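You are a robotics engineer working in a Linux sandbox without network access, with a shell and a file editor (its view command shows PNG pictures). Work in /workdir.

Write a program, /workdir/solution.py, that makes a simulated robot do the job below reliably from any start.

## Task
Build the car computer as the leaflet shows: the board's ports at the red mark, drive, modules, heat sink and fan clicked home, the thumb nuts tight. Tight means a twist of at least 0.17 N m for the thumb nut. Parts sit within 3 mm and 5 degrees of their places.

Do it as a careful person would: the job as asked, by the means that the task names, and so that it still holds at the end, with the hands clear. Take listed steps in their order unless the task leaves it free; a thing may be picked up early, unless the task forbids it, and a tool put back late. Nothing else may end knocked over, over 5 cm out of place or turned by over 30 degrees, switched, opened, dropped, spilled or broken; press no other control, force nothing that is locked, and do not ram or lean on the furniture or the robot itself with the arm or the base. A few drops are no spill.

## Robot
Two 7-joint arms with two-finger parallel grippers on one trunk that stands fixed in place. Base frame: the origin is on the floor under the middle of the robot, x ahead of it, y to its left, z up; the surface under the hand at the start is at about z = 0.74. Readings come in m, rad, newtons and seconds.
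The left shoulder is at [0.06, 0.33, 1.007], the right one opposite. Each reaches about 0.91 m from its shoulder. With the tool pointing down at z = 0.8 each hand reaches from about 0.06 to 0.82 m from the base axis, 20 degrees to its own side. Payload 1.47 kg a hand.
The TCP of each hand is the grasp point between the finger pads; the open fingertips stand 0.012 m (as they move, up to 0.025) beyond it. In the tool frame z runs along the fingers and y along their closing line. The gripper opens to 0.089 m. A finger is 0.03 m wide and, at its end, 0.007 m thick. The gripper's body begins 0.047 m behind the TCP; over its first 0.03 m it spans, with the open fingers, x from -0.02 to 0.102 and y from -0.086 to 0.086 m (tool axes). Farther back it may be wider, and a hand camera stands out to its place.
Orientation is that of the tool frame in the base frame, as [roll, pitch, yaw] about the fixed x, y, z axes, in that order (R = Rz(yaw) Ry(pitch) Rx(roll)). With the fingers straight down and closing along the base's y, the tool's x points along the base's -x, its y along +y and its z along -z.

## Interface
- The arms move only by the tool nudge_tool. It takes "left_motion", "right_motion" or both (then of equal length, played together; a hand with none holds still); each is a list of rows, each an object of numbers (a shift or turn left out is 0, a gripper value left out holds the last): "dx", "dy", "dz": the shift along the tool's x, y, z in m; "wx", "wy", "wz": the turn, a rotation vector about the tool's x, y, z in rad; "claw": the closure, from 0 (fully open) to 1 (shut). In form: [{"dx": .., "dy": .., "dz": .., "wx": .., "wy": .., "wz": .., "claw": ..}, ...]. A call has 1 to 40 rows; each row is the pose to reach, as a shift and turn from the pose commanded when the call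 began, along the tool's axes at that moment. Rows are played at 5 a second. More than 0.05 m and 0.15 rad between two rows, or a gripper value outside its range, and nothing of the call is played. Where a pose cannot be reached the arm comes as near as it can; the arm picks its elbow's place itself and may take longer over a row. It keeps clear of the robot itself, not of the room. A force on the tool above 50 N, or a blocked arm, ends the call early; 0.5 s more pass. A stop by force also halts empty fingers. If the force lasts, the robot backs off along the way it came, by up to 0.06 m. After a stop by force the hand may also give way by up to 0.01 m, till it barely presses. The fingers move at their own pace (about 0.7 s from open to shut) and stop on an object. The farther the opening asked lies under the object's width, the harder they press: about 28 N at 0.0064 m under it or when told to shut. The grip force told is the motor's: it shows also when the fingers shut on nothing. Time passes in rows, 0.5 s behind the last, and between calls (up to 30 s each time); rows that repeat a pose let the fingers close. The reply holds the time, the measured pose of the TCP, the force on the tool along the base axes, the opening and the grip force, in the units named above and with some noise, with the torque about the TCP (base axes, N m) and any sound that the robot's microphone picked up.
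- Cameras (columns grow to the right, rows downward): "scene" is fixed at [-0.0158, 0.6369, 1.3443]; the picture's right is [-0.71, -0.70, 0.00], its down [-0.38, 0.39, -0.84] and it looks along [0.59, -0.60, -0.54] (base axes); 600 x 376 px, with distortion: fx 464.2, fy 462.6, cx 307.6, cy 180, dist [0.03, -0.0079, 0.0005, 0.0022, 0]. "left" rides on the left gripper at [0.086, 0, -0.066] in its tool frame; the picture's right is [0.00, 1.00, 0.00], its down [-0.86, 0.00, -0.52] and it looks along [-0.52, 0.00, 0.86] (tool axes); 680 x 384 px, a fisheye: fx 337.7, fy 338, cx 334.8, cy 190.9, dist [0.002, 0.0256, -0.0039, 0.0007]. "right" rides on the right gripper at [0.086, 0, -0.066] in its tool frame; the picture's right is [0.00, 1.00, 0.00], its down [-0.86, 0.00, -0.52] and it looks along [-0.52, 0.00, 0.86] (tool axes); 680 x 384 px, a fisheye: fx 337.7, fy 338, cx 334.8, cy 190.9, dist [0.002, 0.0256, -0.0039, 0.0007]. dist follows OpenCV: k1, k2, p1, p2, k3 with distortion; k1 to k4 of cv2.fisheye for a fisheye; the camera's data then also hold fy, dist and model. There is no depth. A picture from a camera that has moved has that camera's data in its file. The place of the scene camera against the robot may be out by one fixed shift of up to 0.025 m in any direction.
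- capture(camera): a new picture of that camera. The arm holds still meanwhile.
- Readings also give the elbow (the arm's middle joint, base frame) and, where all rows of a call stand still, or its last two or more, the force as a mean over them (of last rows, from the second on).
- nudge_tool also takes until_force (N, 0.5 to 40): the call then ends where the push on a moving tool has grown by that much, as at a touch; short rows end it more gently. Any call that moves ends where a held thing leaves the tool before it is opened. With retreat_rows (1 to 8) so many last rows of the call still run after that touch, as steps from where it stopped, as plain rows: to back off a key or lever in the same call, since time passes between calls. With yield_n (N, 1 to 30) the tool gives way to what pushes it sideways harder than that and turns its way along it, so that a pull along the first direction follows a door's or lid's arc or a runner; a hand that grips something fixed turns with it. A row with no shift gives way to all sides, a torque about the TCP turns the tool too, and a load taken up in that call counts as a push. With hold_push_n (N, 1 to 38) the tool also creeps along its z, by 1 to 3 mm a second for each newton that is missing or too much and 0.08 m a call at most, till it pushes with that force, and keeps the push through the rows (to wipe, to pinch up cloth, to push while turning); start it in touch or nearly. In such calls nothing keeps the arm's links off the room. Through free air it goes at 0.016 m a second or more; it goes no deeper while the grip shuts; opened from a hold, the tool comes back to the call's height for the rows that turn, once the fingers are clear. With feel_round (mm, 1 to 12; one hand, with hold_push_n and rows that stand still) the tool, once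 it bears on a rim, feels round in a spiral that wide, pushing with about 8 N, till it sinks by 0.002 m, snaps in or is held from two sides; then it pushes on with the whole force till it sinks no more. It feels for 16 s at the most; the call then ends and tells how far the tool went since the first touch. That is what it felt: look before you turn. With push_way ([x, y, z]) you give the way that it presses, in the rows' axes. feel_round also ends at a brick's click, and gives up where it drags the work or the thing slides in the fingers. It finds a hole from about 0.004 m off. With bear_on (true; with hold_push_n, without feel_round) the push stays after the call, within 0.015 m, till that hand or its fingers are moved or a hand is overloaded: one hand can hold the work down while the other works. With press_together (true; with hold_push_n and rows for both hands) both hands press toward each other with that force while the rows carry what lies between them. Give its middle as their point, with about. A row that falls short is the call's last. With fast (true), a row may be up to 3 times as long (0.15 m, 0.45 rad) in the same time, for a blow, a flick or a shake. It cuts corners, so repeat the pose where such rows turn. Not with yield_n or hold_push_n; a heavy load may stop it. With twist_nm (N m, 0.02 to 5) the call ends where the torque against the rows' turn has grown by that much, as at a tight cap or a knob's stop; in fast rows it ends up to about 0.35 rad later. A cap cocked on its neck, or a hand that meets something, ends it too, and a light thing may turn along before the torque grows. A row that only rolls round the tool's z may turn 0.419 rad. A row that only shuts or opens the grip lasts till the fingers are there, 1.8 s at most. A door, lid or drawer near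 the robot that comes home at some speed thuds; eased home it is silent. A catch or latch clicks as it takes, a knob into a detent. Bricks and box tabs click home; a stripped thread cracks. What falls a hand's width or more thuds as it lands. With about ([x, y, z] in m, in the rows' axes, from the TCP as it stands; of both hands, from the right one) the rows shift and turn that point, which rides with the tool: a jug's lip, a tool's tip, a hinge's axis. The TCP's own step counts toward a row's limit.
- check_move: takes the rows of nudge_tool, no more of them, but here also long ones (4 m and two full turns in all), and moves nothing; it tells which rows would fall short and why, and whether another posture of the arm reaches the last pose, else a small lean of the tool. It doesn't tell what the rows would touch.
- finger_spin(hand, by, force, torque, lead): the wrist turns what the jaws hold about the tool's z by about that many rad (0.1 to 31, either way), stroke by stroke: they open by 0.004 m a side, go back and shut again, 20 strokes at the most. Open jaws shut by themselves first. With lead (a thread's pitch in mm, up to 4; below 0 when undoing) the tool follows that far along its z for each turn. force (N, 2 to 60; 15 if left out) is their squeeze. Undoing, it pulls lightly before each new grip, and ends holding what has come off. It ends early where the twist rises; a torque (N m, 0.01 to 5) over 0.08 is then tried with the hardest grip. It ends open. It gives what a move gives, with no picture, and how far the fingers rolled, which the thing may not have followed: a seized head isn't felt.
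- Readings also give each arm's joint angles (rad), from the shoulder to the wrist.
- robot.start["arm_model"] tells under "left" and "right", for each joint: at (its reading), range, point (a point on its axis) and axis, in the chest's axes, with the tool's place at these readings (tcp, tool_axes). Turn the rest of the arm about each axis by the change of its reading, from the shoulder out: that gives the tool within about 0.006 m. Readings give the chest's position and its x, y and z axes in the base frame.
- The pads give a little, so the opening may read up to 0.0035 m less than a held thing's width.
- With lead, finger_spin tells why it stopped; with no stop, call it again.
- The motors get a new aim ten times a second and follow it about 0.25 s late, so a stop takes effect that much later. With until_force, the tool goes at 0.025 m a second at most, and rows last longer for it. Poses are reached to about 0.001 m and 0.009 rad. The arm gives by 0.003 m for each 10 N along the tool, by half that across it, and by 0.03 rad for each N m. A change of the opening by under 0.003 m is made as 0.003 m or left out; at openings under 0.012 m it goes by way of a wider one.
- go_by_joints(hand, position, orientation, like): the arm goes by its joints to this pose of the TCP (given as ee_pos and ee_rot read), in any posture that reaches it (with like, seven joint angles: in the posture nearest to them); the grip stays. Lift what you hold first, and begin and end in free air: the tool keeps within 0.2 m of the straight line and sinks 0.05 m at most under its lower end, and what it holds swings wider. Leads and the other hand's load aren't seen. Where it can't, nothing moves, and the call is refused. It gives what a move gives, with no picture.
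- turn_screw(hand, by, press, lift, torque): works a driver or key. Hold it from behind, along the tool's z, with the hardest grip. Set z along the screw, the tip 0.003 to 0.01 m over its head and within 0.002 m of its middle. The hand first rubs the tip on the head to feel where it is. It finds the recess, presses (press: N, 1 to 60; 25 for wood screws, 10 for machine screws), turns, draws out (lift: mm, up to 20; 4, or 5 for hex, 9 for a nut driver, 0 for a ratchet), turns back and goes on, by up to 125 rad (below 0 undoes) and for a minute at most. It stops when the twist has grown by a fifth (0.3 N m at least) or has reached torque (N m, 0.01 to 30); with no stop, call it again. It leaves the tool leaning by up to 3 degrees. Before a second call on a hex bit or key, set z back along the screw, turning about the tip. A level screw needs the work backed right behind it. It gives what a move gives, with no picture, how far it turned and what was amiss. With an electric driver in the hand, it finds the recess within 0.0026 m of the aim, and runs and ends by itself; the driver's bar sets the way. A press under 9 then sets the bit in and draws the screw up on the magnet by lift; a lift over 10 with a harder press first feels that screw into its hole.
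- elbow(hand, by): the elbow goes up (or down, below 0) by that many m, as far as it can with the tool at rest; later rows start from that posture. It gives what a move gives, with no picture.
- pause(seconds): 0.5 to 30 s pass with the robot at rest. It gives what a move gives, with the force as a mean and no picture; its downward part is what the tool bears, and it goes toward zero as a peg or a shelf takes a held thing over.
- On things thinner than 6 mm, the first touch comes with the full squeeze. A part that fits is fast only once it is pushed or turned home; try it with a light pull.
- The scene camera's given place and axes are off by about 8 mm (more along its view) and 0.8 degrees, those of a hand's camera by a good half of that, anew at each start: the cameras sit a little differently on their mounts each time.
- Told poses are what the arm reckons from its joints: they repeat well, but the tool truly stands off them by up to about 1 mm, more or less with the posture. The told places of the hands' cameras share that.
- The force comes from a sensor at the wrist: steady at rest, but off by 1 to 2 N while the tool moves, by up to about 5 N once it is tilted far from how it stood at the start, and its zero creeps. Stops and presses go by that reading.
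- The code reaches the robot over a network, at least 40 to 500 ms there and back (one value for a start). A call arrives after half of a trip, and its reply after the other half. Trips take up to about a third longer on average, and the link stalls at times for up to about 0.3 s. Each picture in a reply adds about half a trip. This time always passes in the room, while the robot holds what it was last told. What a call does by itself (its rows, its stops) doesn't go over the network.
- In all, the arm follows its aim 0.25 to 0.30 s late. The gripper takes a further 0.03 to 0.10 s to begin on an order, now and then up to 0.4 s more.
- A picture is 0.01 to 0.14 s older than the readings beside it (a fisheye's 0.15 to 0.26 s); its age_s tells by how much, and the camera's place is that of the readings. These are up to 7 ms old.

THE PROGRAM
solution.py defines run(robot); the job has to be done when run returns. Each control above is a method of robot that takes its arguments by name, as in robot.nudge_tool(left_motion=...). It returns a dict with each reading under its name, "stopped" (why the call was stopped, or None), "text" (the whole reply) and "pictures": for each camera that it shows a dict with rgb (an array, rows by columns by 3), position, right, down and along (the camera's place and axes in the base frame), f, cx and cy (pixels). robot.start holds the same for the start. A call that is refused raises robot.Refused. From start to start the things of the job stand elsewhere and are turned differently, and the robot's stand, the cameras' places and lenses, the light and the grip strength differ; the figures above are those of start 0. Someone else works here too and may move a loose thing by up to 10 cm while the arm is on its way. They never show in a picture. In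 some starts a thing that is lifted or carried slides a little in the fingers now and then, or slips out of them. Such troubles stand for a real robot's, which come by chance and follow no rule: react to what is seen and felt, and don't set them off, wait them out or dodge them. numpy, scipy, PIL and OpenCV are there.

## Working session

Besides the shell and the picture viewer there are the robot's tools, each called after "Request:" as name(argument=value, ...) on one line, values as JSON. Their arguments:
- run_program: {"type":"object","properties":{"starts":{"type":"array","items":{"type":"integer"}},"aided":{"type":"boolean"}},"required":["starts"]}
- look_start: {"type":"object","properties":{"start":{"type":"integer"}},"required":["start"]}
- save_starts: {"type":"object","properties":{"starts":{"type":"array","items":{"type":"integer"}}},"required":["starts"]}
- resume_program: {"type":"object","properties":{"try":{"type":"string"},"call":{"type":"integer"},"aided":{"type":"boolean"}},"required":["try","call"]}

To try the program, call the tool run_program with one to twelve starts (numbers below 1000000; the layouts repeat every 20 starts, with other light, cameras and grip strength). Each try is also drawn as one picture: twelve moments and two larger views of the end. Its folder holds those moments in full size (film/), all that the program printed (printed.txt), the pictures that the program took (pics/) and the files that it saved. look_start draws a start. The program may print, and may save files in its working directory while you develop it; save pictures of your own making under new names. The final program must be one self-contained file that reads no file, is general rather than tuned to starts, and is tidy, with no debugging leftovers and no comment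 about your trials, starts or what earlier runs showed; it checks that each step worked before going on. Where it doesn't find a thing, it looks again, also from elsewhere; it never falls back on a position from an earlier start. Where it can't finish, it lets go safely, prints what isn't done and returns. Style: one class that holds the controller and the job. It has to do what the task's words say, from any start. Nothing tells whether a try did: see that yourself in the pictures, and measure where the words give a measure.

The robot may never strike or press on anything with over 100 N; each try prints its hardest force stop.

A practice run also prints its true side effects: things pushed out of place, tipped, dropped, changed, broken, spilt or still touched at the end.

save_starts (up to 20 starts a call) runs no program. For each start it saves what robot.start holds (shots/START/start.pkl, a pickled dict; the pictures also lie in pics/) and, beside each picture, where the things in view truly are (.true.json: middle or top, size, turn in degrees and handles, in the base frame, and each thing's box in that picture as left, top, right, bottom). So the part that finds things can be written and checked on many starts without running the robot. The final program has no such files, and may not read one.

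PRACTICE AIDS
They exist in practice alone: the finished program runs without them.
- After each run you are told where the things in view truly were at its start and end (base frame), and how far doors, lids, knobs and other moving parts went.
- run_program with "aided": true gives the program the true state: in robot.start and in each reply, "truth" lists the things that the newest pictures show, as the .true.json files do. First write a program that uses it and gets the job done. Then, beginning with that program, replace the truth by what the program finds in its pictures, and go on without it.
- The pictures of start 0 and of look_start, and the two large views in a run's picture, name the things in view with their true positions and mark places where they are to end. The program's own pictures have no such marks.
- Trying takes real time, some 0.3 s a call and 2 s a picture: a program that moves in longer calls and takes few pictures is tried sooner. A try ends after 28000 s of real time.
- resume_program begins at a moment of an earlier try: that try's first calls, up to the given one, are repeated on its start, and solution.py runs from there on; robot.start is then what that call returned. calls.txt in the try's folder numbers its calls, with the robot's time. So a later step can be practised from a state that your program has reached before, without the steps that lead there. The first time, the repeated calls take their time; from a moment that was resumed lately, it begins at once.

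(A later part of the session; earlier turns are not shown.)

```bash
cd /workdir && cat src/f1_move.py src/f2_see.py
```

```text
# ---------------------------------------------------------------- the robot and its job

ROW_KEYS = ("dx", "dy", "dz", "wx", "wy", "wz")
PARKING = dict(left=shift(0.30, 0.47, 1.03) @ fingers_down(1.6), right=shift(0.30, -0.33, 1.03) @ fingers_down(-1.6))
HOVER = 0.045
OVER_POSTS = TABLE + 0.1
STEEP = (1.05, 1.25)
# How much wider than a thing the jaws open and how far they keep from others, from roomy to tight.
ROOM = ((0.014, 0.005), (0.008, 0.0025), (0.005, 0.001))
# How many there are of each part, and the score at which the pictures are taken to show one.
STOCK = dict(board=(1, 0.4), drive=(1, 0.45), fan=(1, 0.45), sink=(1, 0.42), cover=(1, 0.35), spacer=(4, 0.5),
             nut=(4, 0.42), memory=(1, 0.3), power=(1, 0.3))
# Where on their mat the modules' holders are.
HOLDERS = dict(memory=[shift(0.075, -0.075, 0.008) @ spin(z=np.pi / 2)], power=[shift(-0.002, -0.08, 0.008) @ spin(z=np.pi / 2)])
# The leaflet's steps: the part, what it goes onto, its seat on that, and how far over the seat it begins to enter.
STEPS = ([("drive", "chassis", (0, 0, 9.5), 6.2), ("board", "chassis", (0, 0, 29), 58.5),
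          ("power", "board", (-5, -44, 2), 6.8), ("memory", "board", (36, 0, 2), 6.8),
          ("sink", "board", (-18, 3, 4), 2.7), ("fan", "sink", (0, 0, 15), 3)]
         + [("spacer", "chassis", (x, y, 31), 56.7) for x, y in POSTS] + [("cover", "chassis", (0, 0, 73), 14.7)]
         + [("nut", "chassis", (x, y, 77), 10.7) for x, y in POSTS])
CLICKING = ("drive", "power", "memory", "sink", "fan")
NUT_TORQUE = 0.22


class Builder:
    """Drives the two arms, keeps track of where everything is, and builds the computer.

    A step that fails raises RuntimeError; the part is then looked for again and the step is repeated.
    """

    def __init__(self, robot):
        self.robot, self.state, self.clicked = robot, robot.start, False
        chest = np.array(robot.start["chest position"])
        self.arms = {hand: make_arm(robot.start["arm_model"][hand], chest) for hand in HANDS}
        self.eyes = {hand: SimpleNamespace(mount=MOUNT, wood=[]) for hand in HANDS}
        self.offsets = {hand: np.zeros(3) for hand in HANDS}
        self.things, self.mats, self.drawn = [], [], np.zeros(3)
        self.variety = itertools.cycle((0, 0, 0.7, -0.5, 0.35))
        self.room = self.add("room", shift(0.2, -0.5, TABLE))
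        self.chassis = self.add("chassis", shift(0.55, 0, TABLE))

    # ------------------------------------------------------------ where things are

    def add(self, kind, place):
        """Note a thing. Its holder is None, a hand or the thing that it is built onto; at is its pose on that."""
        thing = SimpleNamespace(identity=object(), kind=kind, shape=SHAPES[kind], holder=None, at=place)
        self.things.append(thing)
        return thing

    def place_of(self, thing):
        if thing is None:
            return np.eye(4)
        return self.tool(thing) if thing in HANDS else self.place_of(thing.holder) @ thing.at

    def middle_of(self, thing):
        return carry(self.place_of(thing), thing.shape.middle)

    def put(self, thing, place, holder):
        thing.holder, thing.at = holder, invert(self.place_of(holder)) @ place

    def obstacles(self, *apart):
        return [(thing.shape, self.place_of(thing)) for thing in self.things
                if thing.holder not in HANDS and thing not in apart]

    def held(self, hand):
        return next((thing for thing in self.things if thing.holder == hand), None)

    def loose(self, kinds=STOCK):
        return [thing for thing in self.things if thing.kind in kinds and thing.holder is None]

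    def mounted(self):
        return [thing for thing in self.things if thing.holder not in (None, *HANDS)]

    # ------------------------------------------------------------ moving

    def call(self, control, **arguments):
        """Use one of the robot's controls, and tell why it stopped, if it did."""
        try:
            self.state = getattr(self.robot, control)(**arguments)
        except self.robot.Refused as refusal:
            raise RuntimeError(f"{control} was refused: {refusal}") from refusal
        heard = self.state["text"].partition("heard:")[2].partition("\n")[0]
        if "snap" in heard or "pop" in heard:
            self.clicked = heard.rfind("snap") > heard.rfind("pop")
        return self.state["stopped"]

    def tool(self, hand):
        turn = Rotation.from_euler("xyz", self.state[hand + "_ee_rot"]).as_matrix()
        return pose(self.state[hand + "_ee_pos"] + self.offsets[hand], turn)

    def opening(self, hand):
        return self.state[hand + "_gripper_width"]

    def play(self, hand, rows, **options):
        stopped = self.call("nudge_tool", **{hand + "_motion": rows}, **options)
        load = self.held(hand)
        if load and self.opening(hand) < load.grip.width / 2:
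            raise RuntimeError(f"the {load.kind} has slipped out of the fingers")
        return stopped

    def move(self, hand, goal, step=0.03, **options):
        """Move along a straight line, in rows of about that length."""
        way = twist(invert(self.tool(hand)) @ goal)
        count = int(np.clip(np.ceil(max(np.linalg.norm(way[:3]) / step, np.linalg.norm(way[3:]) / 0.12)), 1, 40))
        rows = [dict(zip(ROW_KEYS, (way * (k + 1) / count).tolist())) for k in range(count)]
        return self.play(hand, rows, **options)

    def approach(self, hand, goal):
        """Move close to things, and stop at a touch."""
        if self.move(hand, goal, 0.01, until_force=6) and np.linalg.norm((goal - self.tool(hand))[:3, 3]) > 0.003:
            raise RuntimeError("the hand has met something on its way")

    def settle(self, hand, goal):
        """Correct the pose a few times, since the joints move in small steps."""
        for _ in range(5):
            miss = np.abs(twist(invert(self.tool(hand)) @ goal))
            there = miss[:2].max() < 0.0003 and miss[2] < 0.0008 and miss[3:].max() < 0.004
            if there or self.move(hand, goal, until_force=6):
                break

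    def touch_down(self, hand, depth):
        """Go down gently till the load bears, by that depth at the most."""
        self.move(hand, shift(z=-depth) @ self.tool(hand), 0.003, until_force=3.5, yield_n=2)

    def push(self, hand, force, radius=0.0):
        """Push down with a force, giving way to the sides, either on the spot or while going round a circle."""
        axes = self.tool(hand)[:3, :3]
        angles = np.linspace(0, 2 * np.pi, 8 + int(radius / 0.00014))
        circle = np.c_[np.cos(angles), np.sin(angles), 0 * angles] * radius @ axes
        rows = [dict(zip(ROW_KEYS, point.tolist())) for point in circle] + [{}]
        self.play(hand, rows, hold_push_n=force, yield_n=4 if radius else 1, push_way=(-UP @ axes).tolist())

    def jaws(self, hand, opening):
        self.play(hand, [dict(claw=float(np.clip(1 - opening / FULL_OPENING, 0, 1)))])

    def is_clear(self, hand, joints, margin, obstacles):
        """Whether gripper, load and arm keep their distance in this posture."""
        arm, load = self.arms[hand], self.held(hand)
        wall = min(self.room.at[1, 3] + 0.012, rightmost(arm, self.state[hand + "_joint angles"]) - 0.004)
        tool = forward(arm, joints)[0]
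        bodies = [(hull_shape(round(self.opening(hand), 3)), tool)] + ([(load.shape, tool @ load.at)] if load else [])
        return rightmost(arm, joints) > wall and gap(bodies, obstacles, margin) >= margin

    def travel(self, hand, goal):
        """Go to a pose in free air: up, across by the joints, and down, no higher than the things in between demand."""
        if goal is not PARKING[hand]:
            self.park(HANDS[hand == "left"])
        arm, start, obstacles = self.arms[hand], self.tool(hand), self.obstacles()
        for height in TABLE + np.array([0.13, 0.16, 0.20, 0.25, 0.32]):
            up, over = raised(arm, start, height), raised(arm, goal, height)
            rises = up[2, 3] > start[2, 3] + 0.002
            first = posture(arm, up) if rises else np.array(self.state[hand + "_joint angles"])
            last = posture(arm, over)
            if first is None or last is None:
                continue
            count = 4 + int(np.abs(last - first) @ [30, 30, 20, 20, 10, 10, 4])
            if all(self.is_clear(hand, joints, 0.014, obstacles) for joints in np.linspace(first, last, count)):
                break
        else:
            raise RuntimeError("there is no free way for the arm")
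        stopped = rises and self.move(hand, up)
        for joints in legs(arm, first, last):
            tool = over if np.allclose(joints, last) else forward(arm, joints)[0]
            stopped = stopped or self.call(
                "go_by_joints", hand=hand, position=(tool[:3, 3] - self.offsets[hand]).tolist(), like=joints.tolist(),
                orientation=Rotation.from_matrix(tool[:3, :3]).as_euler("xyz").tolist())
        if stopped:
            raise RuntimeError(stopped)
        if over[2, 3] > goal[2, 3] + 0.002:
            self.approach(hand, goal)

    def is_parked(self, hand):
        return np.linalg.norm((self.tool(hand) - PARKING[hand])[:3, 3]) < 0.03

    def park(self, hand):
        if not self.is_parked(hand):
            self.travel(hand, PARKING[hand])

    # ------------------------------------------------------------ looking

    def shoot(self, hand):
        self.play(hand, [{}])
        picture = self.robot.capture(camera=hand)["pictures"][hand]
        return make_view(picture, self.tool(hand), self.eyes[hand], self.opening(hand))

    def look(self, hand, point, distance, yaw, lean):
        """Aim the hand's camera at a point, as nearly as asked as the arm and the room allow, and take a picture."""
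        obstacles = self.obstacles()
        for farther, more_yaw, more_lean in itertools.product(
                (0, 0.04, 0.1, 0.2), (0, 0.4, -0.4, 0.9, -0.9, np.pi), (0, 0.25, -0.25, 0.5, -0.5)):
            turn = fingers_down(yaw + more_yaw, lean + more_lean)
            tool = shift(*(point - carry(turn @ MOUNT, [0, 0, distance + farther]))) @ turn
            joints = posture(self.arms[hand], tool)
            if joints is not None and self.is_clear(hand, joints, 0.02, obstacles):
                self.travel(hand, tool)
                return self.shoot(hand)
        raise RuntimeError("the camera can't be brought to a place")

    def nearer_hand(self, point):
        return self.held("left") and "right" or self.held("right") and "left" or HANDS[int(point[1] < 0)]

    def survey(self, hand, point):
        """Three wide pictures of the table around a point; from time to time the fingers hide other spots."""
        if not self.held(hand) and self.opening(hand) < 0.08:
            self.jaws(hand, FULL_OPENING)
        yaws = np.array([4.7, 3.0, 0.9]) + next(self.variety)
        views = [self.look(hand, point, 0.33, self.arms[hand].side * yaw, -0.25) for yaw in yaws]
        for view in views:
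            learn_wood(view)
        return views

    def region(self, middle, reach, height=0.0):
        """Two corners of the part of the table around a point."""
        low = np.maximum(middle[:2] - reach, self.room.at[:2, 3])
        return np.array([[*low, TABLE], [*(middle[:2] + reach), TABLE + height]])

    def chassis_places(self, views, reach):
        """Likely poses of the chassis near its last one, by its own colours and by those of the board on it."""
        places = []
        for thing in [self.chassis] + [thing for thing in self.mounted() if thing.kind == "board"]:
            maps = [colour_maps(view, probes(thing.kind).colours, []) for view in views]
            region = self.region(self.middle_of(self.chassis), reach) + (self.place_of(thing)[2, 3] - TABLE) * UP
            places += [on_table(place) for place in propose(thing.kind, views, maps, region)]
        return places

    def calibrate(self, hand, views):
        """Fit the mount of the hand's camera on the chassis, which the given views show; tell where the hand sees it."""
        for least in (0.75, 0.7, 0.6, 0.5):
            self.chassis.at = (self.chassis_places(views, 0.3) + [self.chassis.at])[0]
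            views = [self.look(hand, self.middle_of(self.chassis), 0.2, self.arms[hand].side * yaw, lean)
                     for yaw, lean in ((0.5, 0.2), (1.8, -0.1), (3.3, -0.25), (4.7, 0.15))]
            for view in views:
                learn_wood(view)
            for place in self.chassis_places(views, 0.1)[:4]:
                self.eyes[hand].mount = MOUNT
                result = fit(self.chassis.shape, place, views, [0.01, 0.01, 0.01, 0.002, 0.002, 0.05],
                             (20, 14, 10, 6, 4, 3, 2, 2), calibrate=True)
                if result.match > least:
                    return result.pose, views
            self.eyes[hand].mount = MOUNT
            views = self.survey(hand, self.middle_of(self.chassis))
        raise RuntimeError("the chassis is not to be seen")

    def get_to_know(self):
        """Calibrate both cameras, and find the chassis, the mats, the leaflet, the table's corner and the parts."""
        self.things, self.mats = [self.room, self.chassis], []
        views = [self.shoot(hand) for hand in HANDS]
        for view in views:
            learn_wood(view)
        # The right elbow may start close to the wall, and swings away from it before the hand goes anywhere.
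        self.travel("right", pose(self.tool("right")[:3, 3], PARKING["right"][:3, :3]))
        close, wide, known = [], {}, None
        for hand in HANDS[::-1]:
            seen, views = self.calibrate(hand, views)
            if known is None or np.linalg.norm((known - seen)[:2, 3]) > 0.008:
                known = on_table(seen)
            self.offsets[hand] += (known - seen)[:3, 3]
            for view in views:
                view.tool = shift(*(known - seen)[:3, 3]) @ view.tool
            self.chassis.at = known
            beside = known[:3, 3] + [0, 0.26 * self.arms[hand].side, 0]
            close, wide[hand], kind = close + views, self.survey(hand, beside), hand + "_mat"
            place = find_patch(wide[hand], "brown", 2 * SHAPES[kind].half[:2], beside)
            self.mats.append(self.add(kind, fit_level(kind, place, wide[hand], [], (8, 6, 4, 3, 2, 2)).pose))
        middle, views = (self.mats[0].at + self.mats[1].at)[:3, 3] / 2, wide["left"] + wide["right"]
        place = find_patch(close + views, "white", (0.03, 0.43), middle + [0.18, 0, 0]) @ shift(-0.019)
        self.add("leaflet", fit_level("leaflet", place @ spin(y=-LEAFLET_SLOPE), views, [], (14, 8, 6, 4, 3, 2, 2)).pose)
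        self.room.at = shift(*find_corner(views, middle), TABLE)
        self.find_missing([(wide[hand], self.region(mat.at[:3, 3], 0.26, 0.017)) for hand, mat in zip(HANDS[::-1], self.mats)])
        self.find_missing([(close + views, self.region(middle, 0.25, 0.017))])

    def find_missing(self, areas, hints=()):
        """Look for the parts whose places are not known, in areas given by their views and their regions."""
        ground = [(mat.shape, mat.at) for mat in self.mats]
        for kind, (count, least) in STOCK.items():
            for _ in range(min(count, 2)):
                if sum(thing.kind == kind for thing in self.things) == count:
                    break
                others = self.obstacles(self.room, *self.mats)
                near = ([thing.at for thing in hints if thing.kind == kind]
                        + [self.mats[-1].at @ holder for holder in HOLDERS.get(kind, [])])
                results = [result for views, region in areas for result in detect(kind, views, region, others, ground, near)]
                for result in sorted(results, key=lambda result: -result.score):
                    middle = carry(result.pose, SHAPES[kind].middle)
                    if (result.score > least and sum(thing.kind == kind for thing in self.things) < count
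                            and lowest(SHAPES[kind], result.pose) > TABLE - 0.005
                            and distance_from(self.obstacles(self.room, *self.mats), middle[None]) > 0.003):
                        self.add(kind, result.pose)

    def take_stock(self, views, middle, reach, hints=()):
        """Measure the loose parts around a point anew, forget those that are gone, and look for the missing ones."""
        for thing in self.loose():
            if np.linalg.norm(self.middle_of(thing) - middle) < reach:
                result = measure(thing.kind, thing.at, views, self.obstacles(thing, self.room))
                if result.match > 0.45:
                    thing.at = result.pose
                elif result.match < 0.25 and result.count > 30:
                    self.things.remove(thing)
        by_chassis = np.linalg.norm(self.middle_of(self.chassis) - middle) < 0.13
        self.find_missing([(views, self.region(middle, reach, 0.06 if by_chassis else 0.017))], hints)

    def look_round(self, point):
        """Bring what is known of the chassis and of the parts around a point up to date."""
        point = np.r_[point[:2], TABLE]
        views = self.survey(self.nearer_hand(point), point)
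        if np.linalg.norm(self.middle_of(self.chassis) - point) < 0.2:
            results = []
            for place in [self.chassis.at] + self.chassis_places(views, 0.13):
                blockers = [(thing.shape, place @ invert(self.chassis.at) @ self.place_of(thing))
                            for thing in self.mounted() if thing.kind != "cover"]
                results.append(fit_level("chassis", place, views, blockers, (12, 8, 6, 4, 3, 2, 2)))
            self.chassis.at = max(results, key=lambda result: result.match).pose
        self.take_stock(views, point, 0.22)

    def inspect(self, thing):
        """Look closely at a loose part across two opposite corners; give the part that is there and the pictures."""
        middle = self.middle_of(thing)
        hand = self.nearer_hand(middle)
        aside = bearing(self.arms[hand], middle) + np.pi / 2
        diagonal = aside + (heading(thing.at) - aside) % (np.pi / 2) - np.pi / 4
        self.jaws(hand, FULL_OPENING)
        views = [self.look(hand, middle, 0.15 + thing.shape.radius, yaw, 0.1) for yaw in (diagonal, diagonal + np.pi)]
        self.things.remove(thing)
        self.take_stock(views, middle, 0.1, [thing])
        found = min(self.loose([thing.kind]), key=lambda other: np.linalg.norm(self.middle_of(other) - middle), default=None)
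        if found is None or np.linalg.norm(self.middle_of(found) - middle) > 0.03:
            raise RuntimeError(f"the {thing.kind} is not where it was")
        if found.kind == "sink":
            found.at = fins_along_y(found.at, views)
        return found, views

    def measure_load(self, view, load):
        """Measure how a part sits in the fingers; it can only have slid and turned between the pads."""
        across, place, blockers = load.at[1, :3] ** 2, view.tool @ load.at, self.obstacles(self.room)
        loose = np.r_[0.0002 * across + 0.003 * (1 - across), 0.1 * across + 0.004 * (1 - across)]
        firm = np.minimum(loose, [0.0003] * 3 + [0.01] * 3)
        if load.kind in MODULES and load.grip.width < 0.011:
            # Seen edge-on, a module's length can't be told from its height.
            loose = np.maximum(firm, np.r_[0.003 * place[2, :3] ** 2, 0, 0, 0])
        kept = fit(load.shape, place, [view], firm, (3, 2, 2), blockers)
        slid = max((fit(load.shape, shift(z=-drop * MM) @ place, [view], loose, (10, 6, 4, 3, 2, 2), blockers)
                    for drop in (0, 5, 10, 15)), key=lambda result: result.match)
        load.at = invert(view.tool) @ (slid if slid.match > kept.match + 0.08 else kept).pose

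    def aim(self, hand, base):
        """Measure the part in the fingers and the thing that it goes onto, in the same picture."""
        view, load = self.shoot(hand), self.held(hand)
        self.measure_load(view, load)
        blockers = [(thing.shape, self.place_of(thing)) for thing in self.things
                    if thing not in (base, self.room) and thing.kind != "cover"]
        before = self.place_of(base)
        result = fit(base.shape, before, [view], [0.002, 0.002, 0.0007, 0.002, 0.002, 0.02], (10, 6, 4, 3, 2, 2), blockers)
        if result.match < 0.3:
            raise RuntimeError(f"the {base.kind} is not where it was")
        self.chassis.at = result.pose @ invert(before) @ self.chassis.at
```

```bash
cd /workdir && cat src/f3_plan.py src/f4_job.py src/g_run.py
```

```text
    # ------------------------------------------------------------ planning

    def stance(self, hand, thing, grip, places, bound=np.inf):
        """Of the places of a thing, the one where the hand can best take or leave it; None if none is under the bound."""
        arm, obstacles, best = self.arms[hand], self.obstacles(thing), None
        for cost, place in sorted(((strain(arm, place @ grip.hold), place) for place in places), key=lambda pair: pair[0]):
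            tool = place @ grip.hold
            hover = tool @ shift(z=-HOVER)
            high = shift(z=OVER_POSTS - place[2, 3]) @ tool if place[2, 3] > TABLE + 0.009 and tilt(place) < 0.1 and place is not grip.start else hover
            if cost >= bound:
                break
            if (min(spare_reach(arm, tool), spare_reach(arm, high)) < 0.003
                    or np.linalg.norm((tool - PARKING[HANDS[hand == "left"]])[:2, 3]) < 0.21):
                continue
            way = [tool, tool @ shift(z=-HOVER / 2), hover, shift(z=0.025) @ hover, shift(z=0.05) @ hover]
            for tightness, (extra, margin) in enumerate(ROOM):
                opening, lift, least = min(grip.width + extra, FULL_OPENING), shift(z=margin), margin - 0.0003
                hulls = [(hull_shape(opening), lift @ step) for step in way]
                if (cost + tightness < bound and gap([(hull_shape(grip.width), lift @ tool)], obstacles, margin) > least
                        and gap(hulls, obstacles + [(thing.shape, place)], margin) > least):
                    postures = [posture(arm, step) for step in (tool, high)]
                    if all(joints is not None and abs(joints[6]) < 2.75
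                           and self.is_clear(hand, joints, 0.018, [(SHAPES["wall"], self.room.at)]) for joints in postures):
                        bound = cost + tightness
                        best = SimpleNamespace(cost=bound, place=place, opening=opening)
                    break
        return best

    def plan(self, thing, goals, slants):
        """The easiest way for one hand to take a thing and to leave it at one of the goals, or None."""
        options = [(grip.cost + strain(self.arms[hand], grip.start @ grip.hold), hand, grip)
                   for grip in grips(thing.kind, thing.at, goals, slants) for hand in HANDS]
        best, bound = None, np.inf
        for least, hand, grip in sorted(options, key=lambda option: option[0]):
            take = least < bound and self.stance(hand, thing, grip, [grip.start], bound - grip.cost)
            leave = take and self.stance(hand, thing, grip, grip.ends, bound - grip.cost - take.cost)
            if leave:
                bound = grip.cost + take.cost + leave.cost
                best = SimpleNamespace(hand=hand, thing=thing, grip=grip, take=take, leave=leave, cost=bound)
        return best

    def plan_relay(self, thing, hand):
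        """A way to stand a thing up where that hand can take it, or else to lay it down where it can be stood up."""
        upright = self.free_places(thing, np.eye(4), hand)
        plan = self.plan(thing, upright, STEEP)
        if plan or tilt(thing.at) < 1 or not upright:
            return plan
        for rest in RESTS.get(thing.kind, [spin(y=np.pi / 2)]):
            lying = self.free_places(thing, rest, hand)
            for grip in sorted(grips(thing.kind, lying[0], upright, (0.8, 1.05)), key=lambda grip: grip.cost)[:8]:
                second = self.stance(hand, thing, grip, [place @ invert(lying[0]) @ grip.start for place in lying])
                if second and self.stance(hand, thing, grip, grip.ends):
                    plan = self.plan(thing, alike(thing.kind, second.place), STEEP)
                if plan:
                    return plan
        return None

    def free_places(self, thing, rest, hand):
        """Poses on the table or a mat, near a thing and well in a hand's reach, where it can rest in the given way."""
        obstacles, near, corner = self.obstacles(thing), self.middle_of(thing), self.room.at[:3, 3]
        room = make_shape(rod("black", 0, 0, np.hypot(*thing.shape.half[:2]) / MM + 12, 1, 45), spacing=6)
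        foot = room.points[room.points[:, 2] < 1.5 * MM] - 2 * MM * UP
        spots = np.array(list(itertools.product(corner[0] + np.arange(0.05, 0.33, 0.025),
                                                self.chassis.at[1, 3] + np.arange(-0.35, 0.36, 0.025), (TABLE, TABLE + 0.008))))
        rest, found = shift(z=-lowest(thing.shape, rest)) @ rest, []
        for spot in spots[np.argsort(np.linalg.norm(spots - near, axis=1))]:
            if (len(found) < 8 and spare_reach(self.arms[hand], shift(*spot) @ fingers_down()) > 0.05
                    and np.linalg.norm(spot[:2] - PARKING[HANDS[hand == "left"]][:2, 3]) > 0.24
                    and all(np.linalg.norm(spot - other) > 0.04 for other in found)
                    and distance_from(obstacles, foot + spot).max() < 0 and gap([(room, shift(*spot))], obstacles, MM) > 0):
                found.append(spot)
        return [shift(*spot) @ spin(z=yaw) @ rest for spot in found for yaw in np.arange(16) * np.pi / 8]

    def best_reach(self, point):
        """The spare reach over a point of the arm that has more of it, and that arm."""
        tool = shift(*point[:2], OVER_POSTS + 0.035) @ fingers_down()
        return max((spare_reach(self.arms[hand], tool), hand) for hand in HANDS)

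    def chassis_goals(self):
        """Poses near the chassis' own in which the arms reach all over it, the best first; none if they do so now."""
        def spare(place):
            posts = carry(place, np.c_[POSTS, np.zeros(4)] * MM)
            middle = shift(*place[:2, 3], OVER_POSTS + 0.035) @ fingers_down()
            return min([self.best_reach(post)[0] for post in posts] + [spare_reach(self.arms["left"], middle) - 0.03])

        now, obstacles = self.chassis.at, self.obstacles(self.room, self.chassis, *self.mounted())
        if spare(now) > (0.003 if self.mounted() else 0.012):
            return []
        ways = [np.array([x, y, 0]) for x in np.arange(0, -0.12, -0.01) for y in np.arange(-0.06, 0.061, 0.01)]
        ways.sort(key=lambda way: 0.25 * np.linalg.norm(way) - min(spare(shift(*way) @ now), 0.025))
        goals = (shift(*way) @ now for way in ways if spare(shift(*way) @ now) > spare(now) + 0.005
                 and gap([(self.chassis.shape, shift(*way * part) @ shift(z=-0.005) @ now) for part in (0.5, 1)], obstacles, 0.005) >= 0.005)
        return list(itertools.islice(goals, 6))
    # ------------------------------------------------------------ handling

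    def take(self, plan, views):
        """Close the fingers on a thing that the views show, after a last look from right over it."""
        hand, thing, grip = plan.hand, plan.thing, plan.grip
        self.travel(hand, shift(z=0.02) @ grip.start @ grip.hold @ shift(z=-HOVER))
        self.jaws(hand, plan.take.opening)
        self.approach(hand, grip.start @ grip.hold @ shift(z=-HOVER))
        view, blockers, spread = self.shoot(hand), self.obstacles(thing, self.room), [0.001] * 3 + [0.01] * 3
        last = fit(thing.shape, grip.start, [view], spread, (4, 3, 2), blockers)
        if last.match < 0.35 and last.count > 15:
            raise RuntimeError(f"the {thing.kind} has been moved")
        place = fit(thing.shape, grip.start, views + [view], spread, (3, 2, 2), blockers).pose
        self.settle(hand, place @ grip.hold @ shift(z=-HOVER))
        self.approach(hand, place @ grip.hold)
        self.jaws(hand, 0)
        if abs(self.opening(hand) - grip.width + 0.0005) > min(0.003, grip.width / 2):
            self.jaws(hand, plan.take.opening)
            raise RuntimeError(f"the fingers have missed the {thing.kind}")
        # The pads bring the faces square to them and midway between them.
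        at = invert(self.tool(hand)) @ place
        middle, across = carry(at, grip.middle), at[:3, :3] @ grip.hold[:3, 1]
        thing.at = shift(*middle * [1, 0, 1]) @ swing(across, np.array([0, 1.0, 0])) @ shift(*-middle) @ at
        thing.holder, thing.grip = hand, grip

    def pick_up(self, plan, views):
        self.take(plan, views)
        stopped = self.move(plan.hand, shift(z=0.03) @ self.tool(plan.hand), 0.01, until_force=15)
        if stopped:
            raise RuntimeError(stopped)

    def let_go(self, hand, opening):
        """Open the fingers and draw them back."""
        thing = self.held(hand)
        self.put(thing, self.place_of(thing), None)
        self.jaws(hand, opening)
        self.move(hand, self.tool(hand) @ shift(z=-HOVER), 0.015)

    def put_down(self, hand, leave):
        """Stand the load on the table or a mat."""
        load = self.held(hand)
        self.travel(hand, shift(z=0.03) @ leave.place @ invert(load.at))
        self.measure_load(self.shoot(hand), load)
        if not self.move(hand, shift(z=0.005) @ leave.place @ invert(load.at), 0.005, until_force=6):
            self.touch_down(hand, 0.012)
        self.let_go(hand, leave.opening)
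        load.at = leave.place

    def put_aside(self, hand):
        """Leave the load where it was taken, or else at a free place."""
        load = self.held(hand)
        leave = (self.stance(hand, load, load.grip, [load.grip.start])
                 or self.stance(hand, load, load.grip, self.free_places(load, np.eye(4), hand)))
        if not leave:
            raise RuntimeError(f"there is no room to put the {load.kind} down")
        self.put_down(hand, leave)

    def slide(self, thing, goals):
        """Slide the chassis, held by itself or by its cover, to the first of the goals for that thing that a hand can reach."""
        plan = next(filter(None, (self.plan(thing, [goal], (0.05, 0.05)) for goal in goals)), None)
        if plan:
            way = (plan.leave.place - thing.at)[:3, 3] * [1, 1, 0]
            self.take(plan, [])
            try:
                self.move(plan.hand, shift(*way) @ self.tool(plan.hand), 0.005)
            finally:
                self.let_go(plan.hand, plan.leave.opening)
            self.drawn += way
        return plan

    def off_seat(self, thing, base, seat):
        """Where a part is, counted from its seat."""
        return (invert(self.place_of(base) @ seat) @ self.place_of(thing))[:3, 3]

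    def feed(self, hand, base, seat, enough):
        """Lower the load onto its posts, circling where it catches, till it is low enough; tell how high it has stayed."""
        load, circles = self.held(hand), 0
        height = self.off_seat(load, base, seat)[2]
        while height > enough:
            self.touch_down(hand, height + 0.002)
            before, height = height, self.off_seat(load, base, seat)[2]
            circles = 1 if height < before - 0.008 else circles + 1
            if height < enough or circles > 3:
                break
            self.push(hand, 2.5, 0.0007 * circles)
            height = self.off_seat(load, base, seat)[2]
        return height

    def press_home(self, hand, base, seat, feel):
        """Press the load till it clicks, after feeling for its seat if asked, and ease off; tell whether it has clicked."""
        load = self.held(hand)
        if not self.clicked:
            self.touch_down(hand, self.off_seat(load, base, seat)[2] + 0.004)
        if feel and not self.clicked:
            self.play(hand, [{}] * 3, hold_push_n=26, feel_round=2, push_way=(-UP @ self.tool(hand)[:3, :3]).tolist())
        if not self.clicked and np.hypot(*self.off_seat(load, base, seat)[:2]) < 0.003:
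            self.push(hand, 30)
        self.push(hand, 1)
        return self.clicked

    def set_in(self, hand, base, seat, rim):
        """Bring the load over its seat and make it go in; where it won't, try a little to each side."""
        load, entered = self.held(hand), rim - min(0.006, rim / 6)

        def over(height):
            return self.place_of(base) @ seat @ shift(z=height) @ invert(load.at)

        self.travel(hand, over(OVER_POSTS - (self.place_of(base) @ seat)[2, 3]))
        self.clicked = False
        for attempt, aside in enumerate(np.array([(0, 0), (0, 0), (2, 0), (-2, 0), (0, 2), (0, -2)]) * MM):
            self.aim(hand, base)
            if not self.move(hand, over(rim + 0.006), 0.01, until_force=6):
                self.aim(hand, base)
                self.settle(hand, over(rim + 0.0025) @ shift(*aside))
            if self.off_seat(load, base, seat)[2] > rim + 0.02:
                raise RuntimeError(f"something is in the {load.kind}'s way")
            if load.kind in CLICKING:
                if self.press_home(hand, base, seat, attempt > 0 or load.kind in MODULES):
                    return
            elif self.feed(hand, base, seat, entered if load.kind == "nut" else 0.002) < entered:
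                return
            rise = max(rim - self.off_seat(load, base, seat)[2], 0) + 0.008
            self.move(hand, shift(z=rise) @ self.tool(hand), 0.005, yield_n=2)
        raise RuntimeError(f"the {load.kind} does not go in")

    def tighten(self, hand):
        """Spin the nut down and leave it; tell whether it has become tight."""
        nut = self.held(hand)
        self.push(hand, 3)
        self.put(nut, self.place_of(nut), None)
        spins = (self.call("finger_spin", hand=hand, by=31, lead=1.0, torque=NUT_TORQUE) for _ in range(4))
        stopped = next(filter(None, spins), "")
        self.move(hand, shift(z=HOVER) @ self.tool(hand), 0.015)
        return "torque" in stopped

    def is_down(self, hand, thing, base, seat):
        """Look whether a part that the hand has left on the posts has come down to its seat."""
        view, home = self.shoot(hand), self.place_of(base) @ seat
        blockers = [(other.shape, self.place_of(other)) for other in self.mounted() if other.kind != "cover"]
        heights = np.arange(0, max(self.off_seat(thing, base, seat)[2], 0) + 0.006, 0.004)
        result = max((fit(thing.shape, home @ shift(z=height), [view], [0.0005, 0.0005, 0.004, 0.02, 0.02, 0.02], (5, 3, 2, 2), blockers)
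                      for height in heights), key=lambda result: result.match)
        if result.match < 0.35:
            raise RuntimeError(f"the {thing.kind} has not stayed on its post")
        thing.at = result.pose
        return self.off_seat(thing, base, seat)[2] < 0.0035

    # ------------------------------------------------------------ the job

    def candidates(self, kind):
        """The loose parts of a kind, those near the chassis first; the table is searched if none is known."""
        for thing in [*self.mats, self.chassis][::1 if kind in ("spacer", "cover", "nut") else -1]:
            if not self.loose([kind]):
                self.look_round(self.middle_of(thing))
        if not self.loose([kind]):
            raise RuntimeError(f"no {kind} is to be seen")
        return sorted(self.loose([kind]), key=lambda thing: np.linalg.norm((thing.at - self.chassis.at)[:2, 3]))

    def goals(self, kind, base, seat):
        return [goal for goal in alike(kind, self.place_of(base) @ seat) if tilt(goal) < 1]

    def fetch(self, kind, base, seat, failures):
        """Get a part into a hand that can set it in, after standing it up or handing it over if need be; give the plan."""
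        slants = 0.5, 0.05 if kind == "nut" else 0.45
        for hand in filter(self.held, HANDS):
            load = self.held(hand)
            ends = [goal for goal in self.goals(kind, base, seat) if slant(goal @ load.grip.hold) < slants[1]]
            leave = failures % 3 and self.stance(hand, load, load.grip, ends)
            if leave:
                return SimpleNamespace(hand=hand, thing=load, grip=load.grip, leave=leave)
            self.put_aside(hand)
        if self.slide(self.chassis, self.chassis_goals()):
            self.look_round(self.middle_of(self.chassis))
        things = self.candidates(kind)
        goals = self.goals(kind, base, seat)
        things = things[failures // 2 % len(things):] + things[:failures // 2 % len(things)]
        thing = next((thing for thing in things if len(things) == 1 or self.plan(thing, goals, slants)), things[0])
        for _ in range(4):
            thing, views = self.inspect(thing)
            plan = self.plan(thing, goals, slants) or kind == "memory" and self.plan(thing, goals, STEEP)
            if plan:
                self.pick_up(plan, views)
                return plan
            relay = self.plan_relay(thing, self.best_reach(goals[0][:3, 3])[1])
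            if not relay:
                break
            self.pick_up(relay, views)
            self.put_down(relay.hand, relay.leave)
        raise RuntimeError(f"there is no way to bring the {kind} to its place")

    def mount(self, kind, base, seat, rim, failures):
        """Build a part in; one that hangs on its post is taken again and helped down."""
        plan = self.fetch(kind, base, seat, failures)
        hand, thing, seat = plan.hand, plan.thing, invert(self.place_of(base)) @ plan.leave.place
        self.set_in(hand, base, seat, rim)
        for again in range(4):
            if again:
                plan.grip.start, plan.take = thing.at, plan.leave
                self.take(plan, [])
                self.feed(hand, base, seat, 0.002)
            if kind == "nut":
                home = self.tighten(hand) & self.is_down(hand, thing, base, seat)
            else:
                self.let_go(hand, plan.leave.opening)
                home = kind in CLICKING or self.is_down(hand, thing, base, seat)
            if home:
                thing.holder, thing.at = base, seat
                return
        raise RuntimeError(f"the {kind} does not go home")

    def put_back(self):
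        """Slide the finished computer back to where its chassis stood."""
        if np.linalg.norm(self.drawn) > 0.02:
            cover = next(thing for thing in self.things if thing.kind == "cover")
            seat = cover.at
            self.put(cover, self.place_of(cover), None)
            try:
                if not self.slide(cover, [shift(*-part * self.drawn) @ cover.at for part in (1, 0.8, 0.6)]):
                    raise RuntimeError("there is no way to slide the chassis back")
            finally:
                self.chassis.at = on_table(cover.at @ invert(seat))
                cover.holder, cover.at = self.chassis, seat

    def recover(self):
        """Get the hands up after a step has failed, and see how things lie there now."""
        busy = [(hand, self.tool(hand)[:3, 3]) for hand in HANDS if not self.is_parked(hand)]
        for hand, _ in busy:
            load = self.held(hand)
            if load and self.opening(hand) < load.grip.width / 2:
                self.things.remove(load)
            self.move(hand, raised(self.arms[hand], self.tool(hand), TABLE + 0.16), 0.015, until_force=15)
        for _, where in busy if len(self.mats) == 2 else ():
            self.look_round(where)

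    def persist(self, action):
        """Try something till it works, a few times at the most; the action is told how often it has failed."""
        for failures in range(8):
            try:
                if failures:
                    self.recover()
                return action(failures)
            except RuntimeError as trouble:
                print("Trouble:", trouble)
        raise RuntimeError("a step keeps failing")

    def stand_down(self, hand):
        """Empty a hand, if need be right where it is, and take it out of the way."""
        with contextlib.suppress(RuntimeError):
            if self.held(hand):
                self.put_aside(hand)
        with contextlib.suppress(RuntimeError):
            if self.held(hand):
                self.touch_down(hand, self.tool(hand)[2, 3] - TABLE)
                self.let_go(hand, self.opening(hand) + 0.008)
        with contextlib.suppress(RuntimeError):
            self.park(hand)

    def build(self):
        left = [step[0] for step in STEPS] + ["putting the chassis back"]
        try:
            self.persist(lambda _: self.get_to_know())
            for kind, onto, seat, rim in STEPS:
                base = next(thing for thing in self.things if thing.kind == onto)
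                self.persist(functools.partial(self.mount, kind, base, shift(*np.array(seat) * MM), rim * MM))
                left.pop(0)
            self.persist(lambda _: self.put_back())
            print("The computer is built.")
        except RuntimeError as trouble:
            print(f"Giving up, as {trouble}. Not done:", ", ".join(left))
        for hand in sorted(HANDS, key=self.is_parked):
            self.stand_down(hand)


def run(robot):
    Builder(robot).build()
```

```bash
cd /workdir && cat dev/log.py dev/sub.py dev/replay.py dev/smoke.py dev/sm.sh
```

```text
import pickle,traceback,time,copy
np.set_printoptions(precision=1,suppress=True,linewidth=200)
def tw(a): t=twist(a); return np.r_[t[:3]*1e3,np.degrees(t[3:])]
LOG=open('dev.txt','w'); FITS=[]; CAP=2700; TRIES=5
NAMES={'computer chassis':'chassis','main board':'board','clear cover':'cover','red spacer':'spacer','disk drive':'drive','heat sink':'sink','cooling fan':'fan','memory module':'memory','power module':'power','thumb nut':'nut'}
_fit,_detect=fit,detect
def fit(*a,**k):
    r=_fit(*a,**k); FITS.append(r); return r
class Spy:
    def __init__(s,r): s.r=r; s.truth=r.start.get('truth') or []; s.n=0
    def __getattr__(s,k): return getattr(s.r,k)
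    def capture(s,**k):
        x=s.r.capture(**k); s.truth=x.get('truth') or []; return x
class TimeUp(Exception): pass
class Dev(Builder):
    views=[]; tag='survey'; ncall=0; marks=[]; cur=None; feeding=False
    def say(s,*a): print('[%4.0f]'%s.state['clock'],*a,file=LOG,flush=True)
    def true(s,kind,near):
        T=[t for t in s.robot.truth if NAMES.get(t['name'])==kind]
        return min(T,key=lambda t:np.linalg.norm(t['centre']-near)) if T else None
    def vs(s,t,P=None):
        P=s.place_of(t) if P is None else P; c=carry(P,t.shape.middle); T=s.true(t.kind,c)
        if not T: return ''
        m=360/SYMMETRY[t.kind]; y='' if t.kind in ROUND else ' y%.0f'%((np.degrees(heading(P))-T['yaw']+m/2)%m-m/2)
        return '<%s%s t%.0f/%d>'%(((c-T['centre'])*1e3).round().astype(int)[:2 if t.kind=='chassis' else 3],y,np.degrees(tilt(P)),T.get('tilt',0))
    def call(s,control,**k):
        if s.state['clock']>CAP and s.tag!='end': raise TimeUp()
        s.ncall+=1; r=super().call(control,**k); t=s.state['text']
        extra=' | '.join(l for l in t.split('\n') if not l.startswith(('left_','right_','clock','chest','truth')) and 'joints allow' not in l and 'as much as was asked' not in l)
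        if extra: s.say('    !',s.ncall,control,extra[:330])
        return r
    def shoot(s,h):
        v=super().shoot(h); s.ncall+=1; v.index=len(s.views)
        s.views.append(dict(hand=h,tool=v.tool,opening=v.opening,tag=s.tag,mount=v.eye.mount,wood=list(v.eye.wood),call=s.ncall,clock=s.state['clock'],truth=s.robot.truth,things=[(t.kind,s.place_of(t),t.holder if t.holder in HANDS else t.holder and t.holder.kind) for t in s.things])); return v
    def save(s): pickle.dump(dict(views=s.views,marks=s.marks,eyes=s.eyes,offsets=s.offsets),open('log.pkl','wb'))
    def calibrate(s,h,v):
        r=super().calibrate(h,v); s.say('calib',h,'%.2f'%FITS[-1].match,r[0][:3,3]*1e3,tw(invert(MOUNT)@s.eyes[h].mount)); return r
    def find_missing(s,areas,hints=()):
        global detect
        seen={}
        def detect(kind,*a):
            R=_detect(kind,*a); seen.setdefault(kind,[]).extend(R); return R
        old=list(s.things)
        try: super().find_missing(areas,hints)
        finally: detect=_detect
        for k,R in seen.items():
            new=[t for t in s.things if t.kind==k and t not in old]
            s.say('  find',k,' '.join('%.2f(%.2f)%s%s'%(r.score,r.match,(carry(r.pose,SHAPES[k].middle)*1e3).round().astype(int),s.vs(t) or ' t%.0f'%np.degrees(tilt(r.pose))) for r in R for t in new if r.pose is t.at),'| rest',[round(float(r.score),2) for r in sorted(R,key=lambda r:-r.score) if all(np.linalg.norm(carry(r.pose,t.shape.middle)-s.middle_of(t))>0.015 for t in new)][:2])
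    def take_stock(s,views,middle,reach,hints=()):
        old=list(s.things); super().take_stock(views,middle,reach,hints)
        gone=[t.kind for t in old if t not in s.things]
        if gone: s.say('  GONE',gone)
    def inspect(s,t): s.tag='inspect '+t.kind; s.say('inspect',t.kind,'v',len(s.views)); return super().inspect(t)
    def look_round(s,p): s.tag='survey'; s.say('look_round',p*1e3,'v',len(s.views)); super().look_round(p); s.say('  chassis',s.chassis.at[:3,3]*1e3,np.degrees(heading(s.chassis.at)).round(1),s.vs(s.chassis))
    def take(s,p,views):
        s.tag='take '+p.thing.kind; n=len(FITS)
        s.say('take',p.thing.kind,p.hand,'c%.1f w%.0f d%.0f slant %.0f/%.0f open %.0f/%.0f v%d'%(getattr(p,'cost',0),p.grip.width*1e3,p.grip.depth*1e3,np.degrees(slant(p.grip.start@p.grip.hold)),np.degrees(slant(p.leave.place@p.grip.hold)),p.take.opening*1e3,p.leave.opening*1e3,len(s.views)))
        try: super().take(p,views)
        finally:
            if len(FITS)>n: s.say('  last %.2f/%d'%(FITS[n].match,FITS[n].count),tw(invert(p.grip.start)@FITS[n].pose),s.vs(p.thing,FITS[-1].pose),'w %.1f'%(s.opening(p.hand)*1e3))
    def measure_load(s,v,load):
        n=len(FITS); a=load.at; super().measure_load(v,load); R=FITS[n:]; b=max(R[1:],key=lambda r:r.match)
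        s.say('  load %.2f/%.2f/%d'%(R[0].match,b.match,b.count),'SLID' if b.match>R[0].match+0.08 else '',tw(invert(v.tool)@b.pose@invert(a)@pose(a[:3,3]))-np.r_[a[:3,3]*1e3,0,0,0],s.vs(load))
    def aim(s,h,base):
        s.tag='aim '+s.held(h).kind; b=s.place_of(base)
        try: super().aim(h,base)
        finally: s.say('  base v%d %.2f/%d'%(len(s.views)-1,FITS[-1].match,FITS[-1].count),tw(invert(b)@FITS[-1].pose)[[0,1,2,5]],s.vs(base))
    def set_in(s,h,base,seat,rim):
        s.cur=(s.held(h),base,seat); super().set_in(h,base,seat,rim)
    def where(s,tag,h):
        if not s.cur or not s.cur[0].holder==h: return
        t,b,seat=s.cur; e=tw(invert(s.place_of(b)@seat)@s.place_of(t)); s.marks.append((tag,t.kind,len(s.views)-1,s.tool(h),e))
        s.say('   ',tag,e[:3],'F',np.array(s.state[h+'_force']),'M',(np.array(s.state[h+'_moment'])*100).round().astype(int))
    def touch_down(s,h,d): super().touch_down(h,d); s.where('down',h)
    def play(s,h,rows,**k):
        r=super().play(h,rows,**k)
        if 'feel_round' in k: s.where('feel',h)
        return r
    def push(s,h,f,r=0.0): super().push(h,f,r); s.where('push %.1f r%.1f'%(f,r*1e3),h)
    def is_down(s,h,t,base,seat):
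        s.tag='confirm '+t.kind; n=len(FITS)
        try: return super().is_down(h,t,base,seat)
        finally:
            b=max(FITS[n:],key=lambda r:r.match); s.say('  confirm v%d %.2f/%d'%(len(s.views)-1,b.match,b.count),tw(invert(s.place_of(base)@seat)@b.pose),s.vs(t,b.pose),'seat',s.vs(t,s.place_of(base)@seat))
    def put_down(s,h,leave): s.tag='put'; s.cur=None; s.say('put',leave.place[:3,3]*1e3,'t%.0f'%np.degrees(tilt(leave.place))); super().put_down(h,leave)
    def slide(s,t,goals):
        r=super().slide(t,goals)
        if goals: s.say('SLIDE',t.kind,bool(r),s.drawn*1e3)
        return r
    def guard(s,what,f,*a):
        try: return f(*a)
        except RuntimeError as e: s.say('TROUBLE',what,e); raise
        except TimeUp: raise
        except Exception as e: s.say('CRASH',traceback.format_exc()); raise RuntimeError('crash')
        finally: s.save()
    def mount(s,kind,base,seat,rim,f):
        s.say('=====',kind,'try',f,'call',s.ncall); s.guard('',super().mount,kind,base,seat,rim,f)
    def recover(s): s.guard('in recover',super().recover)
    def get_to_know(s): s.guard('at start',super().get_to_know)
    def put_back(s):
        if not (SKIP_BACK and abs(s.first[0]-SKIP_BACK)<0.004): s.guard('put_back',super().put_back)
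    def persist(s,action):
        for failures in range(TRIES):
            try:
                if failures: s.recover()
                r=action(failures)
                if not hasattr(s,'first'): s.first=s.chassis.at[:3,3].copy()
                return r
            except RuntimeError: pass
        kind=getattr(action,'args',['?'])[0]; s.say('SKIP',kind)
        if kind in('?','board','cover'): raise RuntimeError('skip')
        for h in sorted(HANDS,key=s.is_parked): s.stand_down(h)
SKIP_BACK=0.697
def run(robot):
    s=Dev(Spy(robot))
    try: s.build()
    except TimeUp: s.say('TIME UP')
    finally: s.say('END'); s.save()
def sub(f,a,b,n=1):
    s=open(f).read(); assert s.count(a)>=1,(f,a); s=s.replace(a,b) if n==0 else s.replace(a,b,n); open(f,'w').write(s)
# offline: rebuild a Builder from a logged view and run parts of the job on the fake robot
exec(open('dev/dims.py').read()); exec(open('dev/fake.py').read())
exec(open('dev/log.py').read().replace("open('dev.txt','w')","sys.stdout").replace("'log.pkl'","'/tmp/log.pkl'"))
REAL=_fit,_detect
def blind():
    global _fit,_detect,fins_along_y
    def _fit(shape,place,*a,**k): return SimpleNamespace(pose=place,match=0.8,count=100)
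    def _detect(kind,views,region,others,ground,hints=()): return [SimpleNamespace(pose=h,match=.8,score=.8) for h in hints[:1]]
    def fins_along_y(p,v): return p
W=[0]
class F2(Fake):
    def set(s,h,T,q): super().set(h,T,q); s.r['text']=''; s.r['clock']+=1; return s.r
    def nudge_tool(s,**k):
        import io,contextlib
        with contextlib.redirect_stdout(io.StringIO()): super().nudge_tool(**k)
        h='left' if 'left_motion' in k else 'right'
        if k[h+'_motion'][0].get('claw')==1: s.r[h+'_gripper_width']=W[0]
        if k.get('hold_push_n',0)>20: s.r['text']='heard: snap'
        return s.r
    def go_by_joints(s,hand,position,orientation,like):
        q0=np.array(s.r[hand+'_joint angles']); q1=np.array(like); P=np.array([forward(s.arms[hand],q)[0][:3,3] for q in np.linspace(q0,q1,41)])
        d=P[-1]-P[0]; t=np.clip((P-P[0])@d/(d@d+1e-12),0,1); dev=np.linalg.norm(P-P[0]-t[:,None]*d,axis=1).max(); sag=min(P[0,2],P[-1,2])-P[:,2].min()
        if sag>0.02 or dev>0.1 or VERB: print('   GO',hand,'sag %.0f dev %.0f'%(sag*1e3,dev*1e3),q0,q1,P[0]*1e3,P[-1]*1e3)
        return s.set(hand,pose(position,Rotation.from_euler('xyz',orientation).as_matrix()),like)
    def finger_spin(s,**k): s.r=dict(s.r,stopped='the torque'); return s.r
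    def elbow(s,**k): return s.r
VERB=False
class S(Dev):
    def take(s,p,v): W[0]=p.grip.width; super().take(p,v)
    def chassis_places(s,*a): return []
def revive(d,i,cls=S):
    L=pickle.load(open(d+'/log.pkl','rb')); n=int(d.split('start')[1])%20; f=F2(n); s=cls(Spy(f)); s.things=[]; s.views=[]
    for h in HANDS:
        s.eyes[h]=L['eyes'][h]; s.state=f.set(h,PARKING[h],posture(s.arms[h],PARKING[h]))
    v=L['views'][i]; T=[s.add(k,p) for k,p,h in v['things']]; s.room,s.chassis=T[:2]; s.mats=T[2:4]
    s.state=f.set(v['hand'],v['tool'],posture(s.arms[v['hand']],v['tool'])); f.r[v['hand']+'_gripper_width']=v['opening']
    for t,(k,p,h) in zip(T,v['things']):
        if h in HANDS: t.holder=h; t.at=invert(v['tool'])@t.at; t.grip=SimpleNamespace(width=v['opening'])
        elif h: s.put(t,p,next(o for o in T if o.kind==h))
    return s
def step(s,k,f=0):
    kind,onto,seat,rim=STEPS[k]; s.mount(kind,next(t for t in s.things if t.kind==onto),shift(*np.array(seat)*MM),rim*MM,f)
exec(open('dev/t9.py').read().rsplit("if __name__",1)[0])
n=int(sys.argv[1]); s0=scene(n)
exec(open('dev/log.py').read().replace("open('dev.txt','w')","sys.stdout").replace("'log.pkl'","'/tmp/log.pkl'"))
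def _fit(shape,place,*a,**k): return SimpleNamespace(pose=place,match=0.8,count=100)
def _detect(kind,views,region,others,ground,hints=()): return [SimpleNamespace(pose=h,match=.8,score=.8) for h in hints[:1]]
def fins_along_y(p,v): return p
class F2(Fake):
    def set(s,h,T,q): super().set(h,T,q); s.r['text']=''; s.r['clock']+=1; return s.r
    def nudge_tool(s,**k):
        import io,contextlib
        with contextlib.redirect_stdout(io.StringIO()): super().nudge_tool(**k)
        h='left' if 'left_motion' in k else 'right'
        if k[h+'_motion'][0].get('claw')==1: s.r[h+'_gripper_width']=W[0]
        if k.get('hold_push_n',0)>20: s.r['text']='heard: snap'
        return s.r
    def go_by_joints(s,hand,position,orientation,like): return s.set(hand,pose(position,Rotation.from_euler('xyz',orientation).as_matrix()),like)
    def finger_spin(s,**k): s.r=dict(s.r,stopped='the torque'); return s.r
    def elbow(s,**k): return s.r
W=[0]
class S(Dev):
    def take(s,p,v): W[0]=p.grip.width; super().take(p,v)
    def get_to_know(s):
        s.things,s.mats,s.room,s.chassis=s0.things,s0.mats,s0.room,s0.chassis
        for h in HANDS: s.eyes[h].wood=[np.array([5,.23,-.35])]; s.park(h)
    def chassis_places(s,*a): return []
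S(Spy(F2(n%20))).build()
export OMP_NUM_THREADS=1; while [ $# -gt 0 ]; do (python3 dev/smoke.py $1 > /tmp/a.txt 2>&1 & python3 dev/smoke.py $2 > /tmp/b.txt 2>&1; wait); for f in a b; do echo "-- $1"; grep -v "^\[ *[0-9]*\]   \|inspect\|=====\|take [a-z]* [a-z]* c[01]" /tmp/$f.txt | cut -c1-120 | head -14; shift; done; done
```

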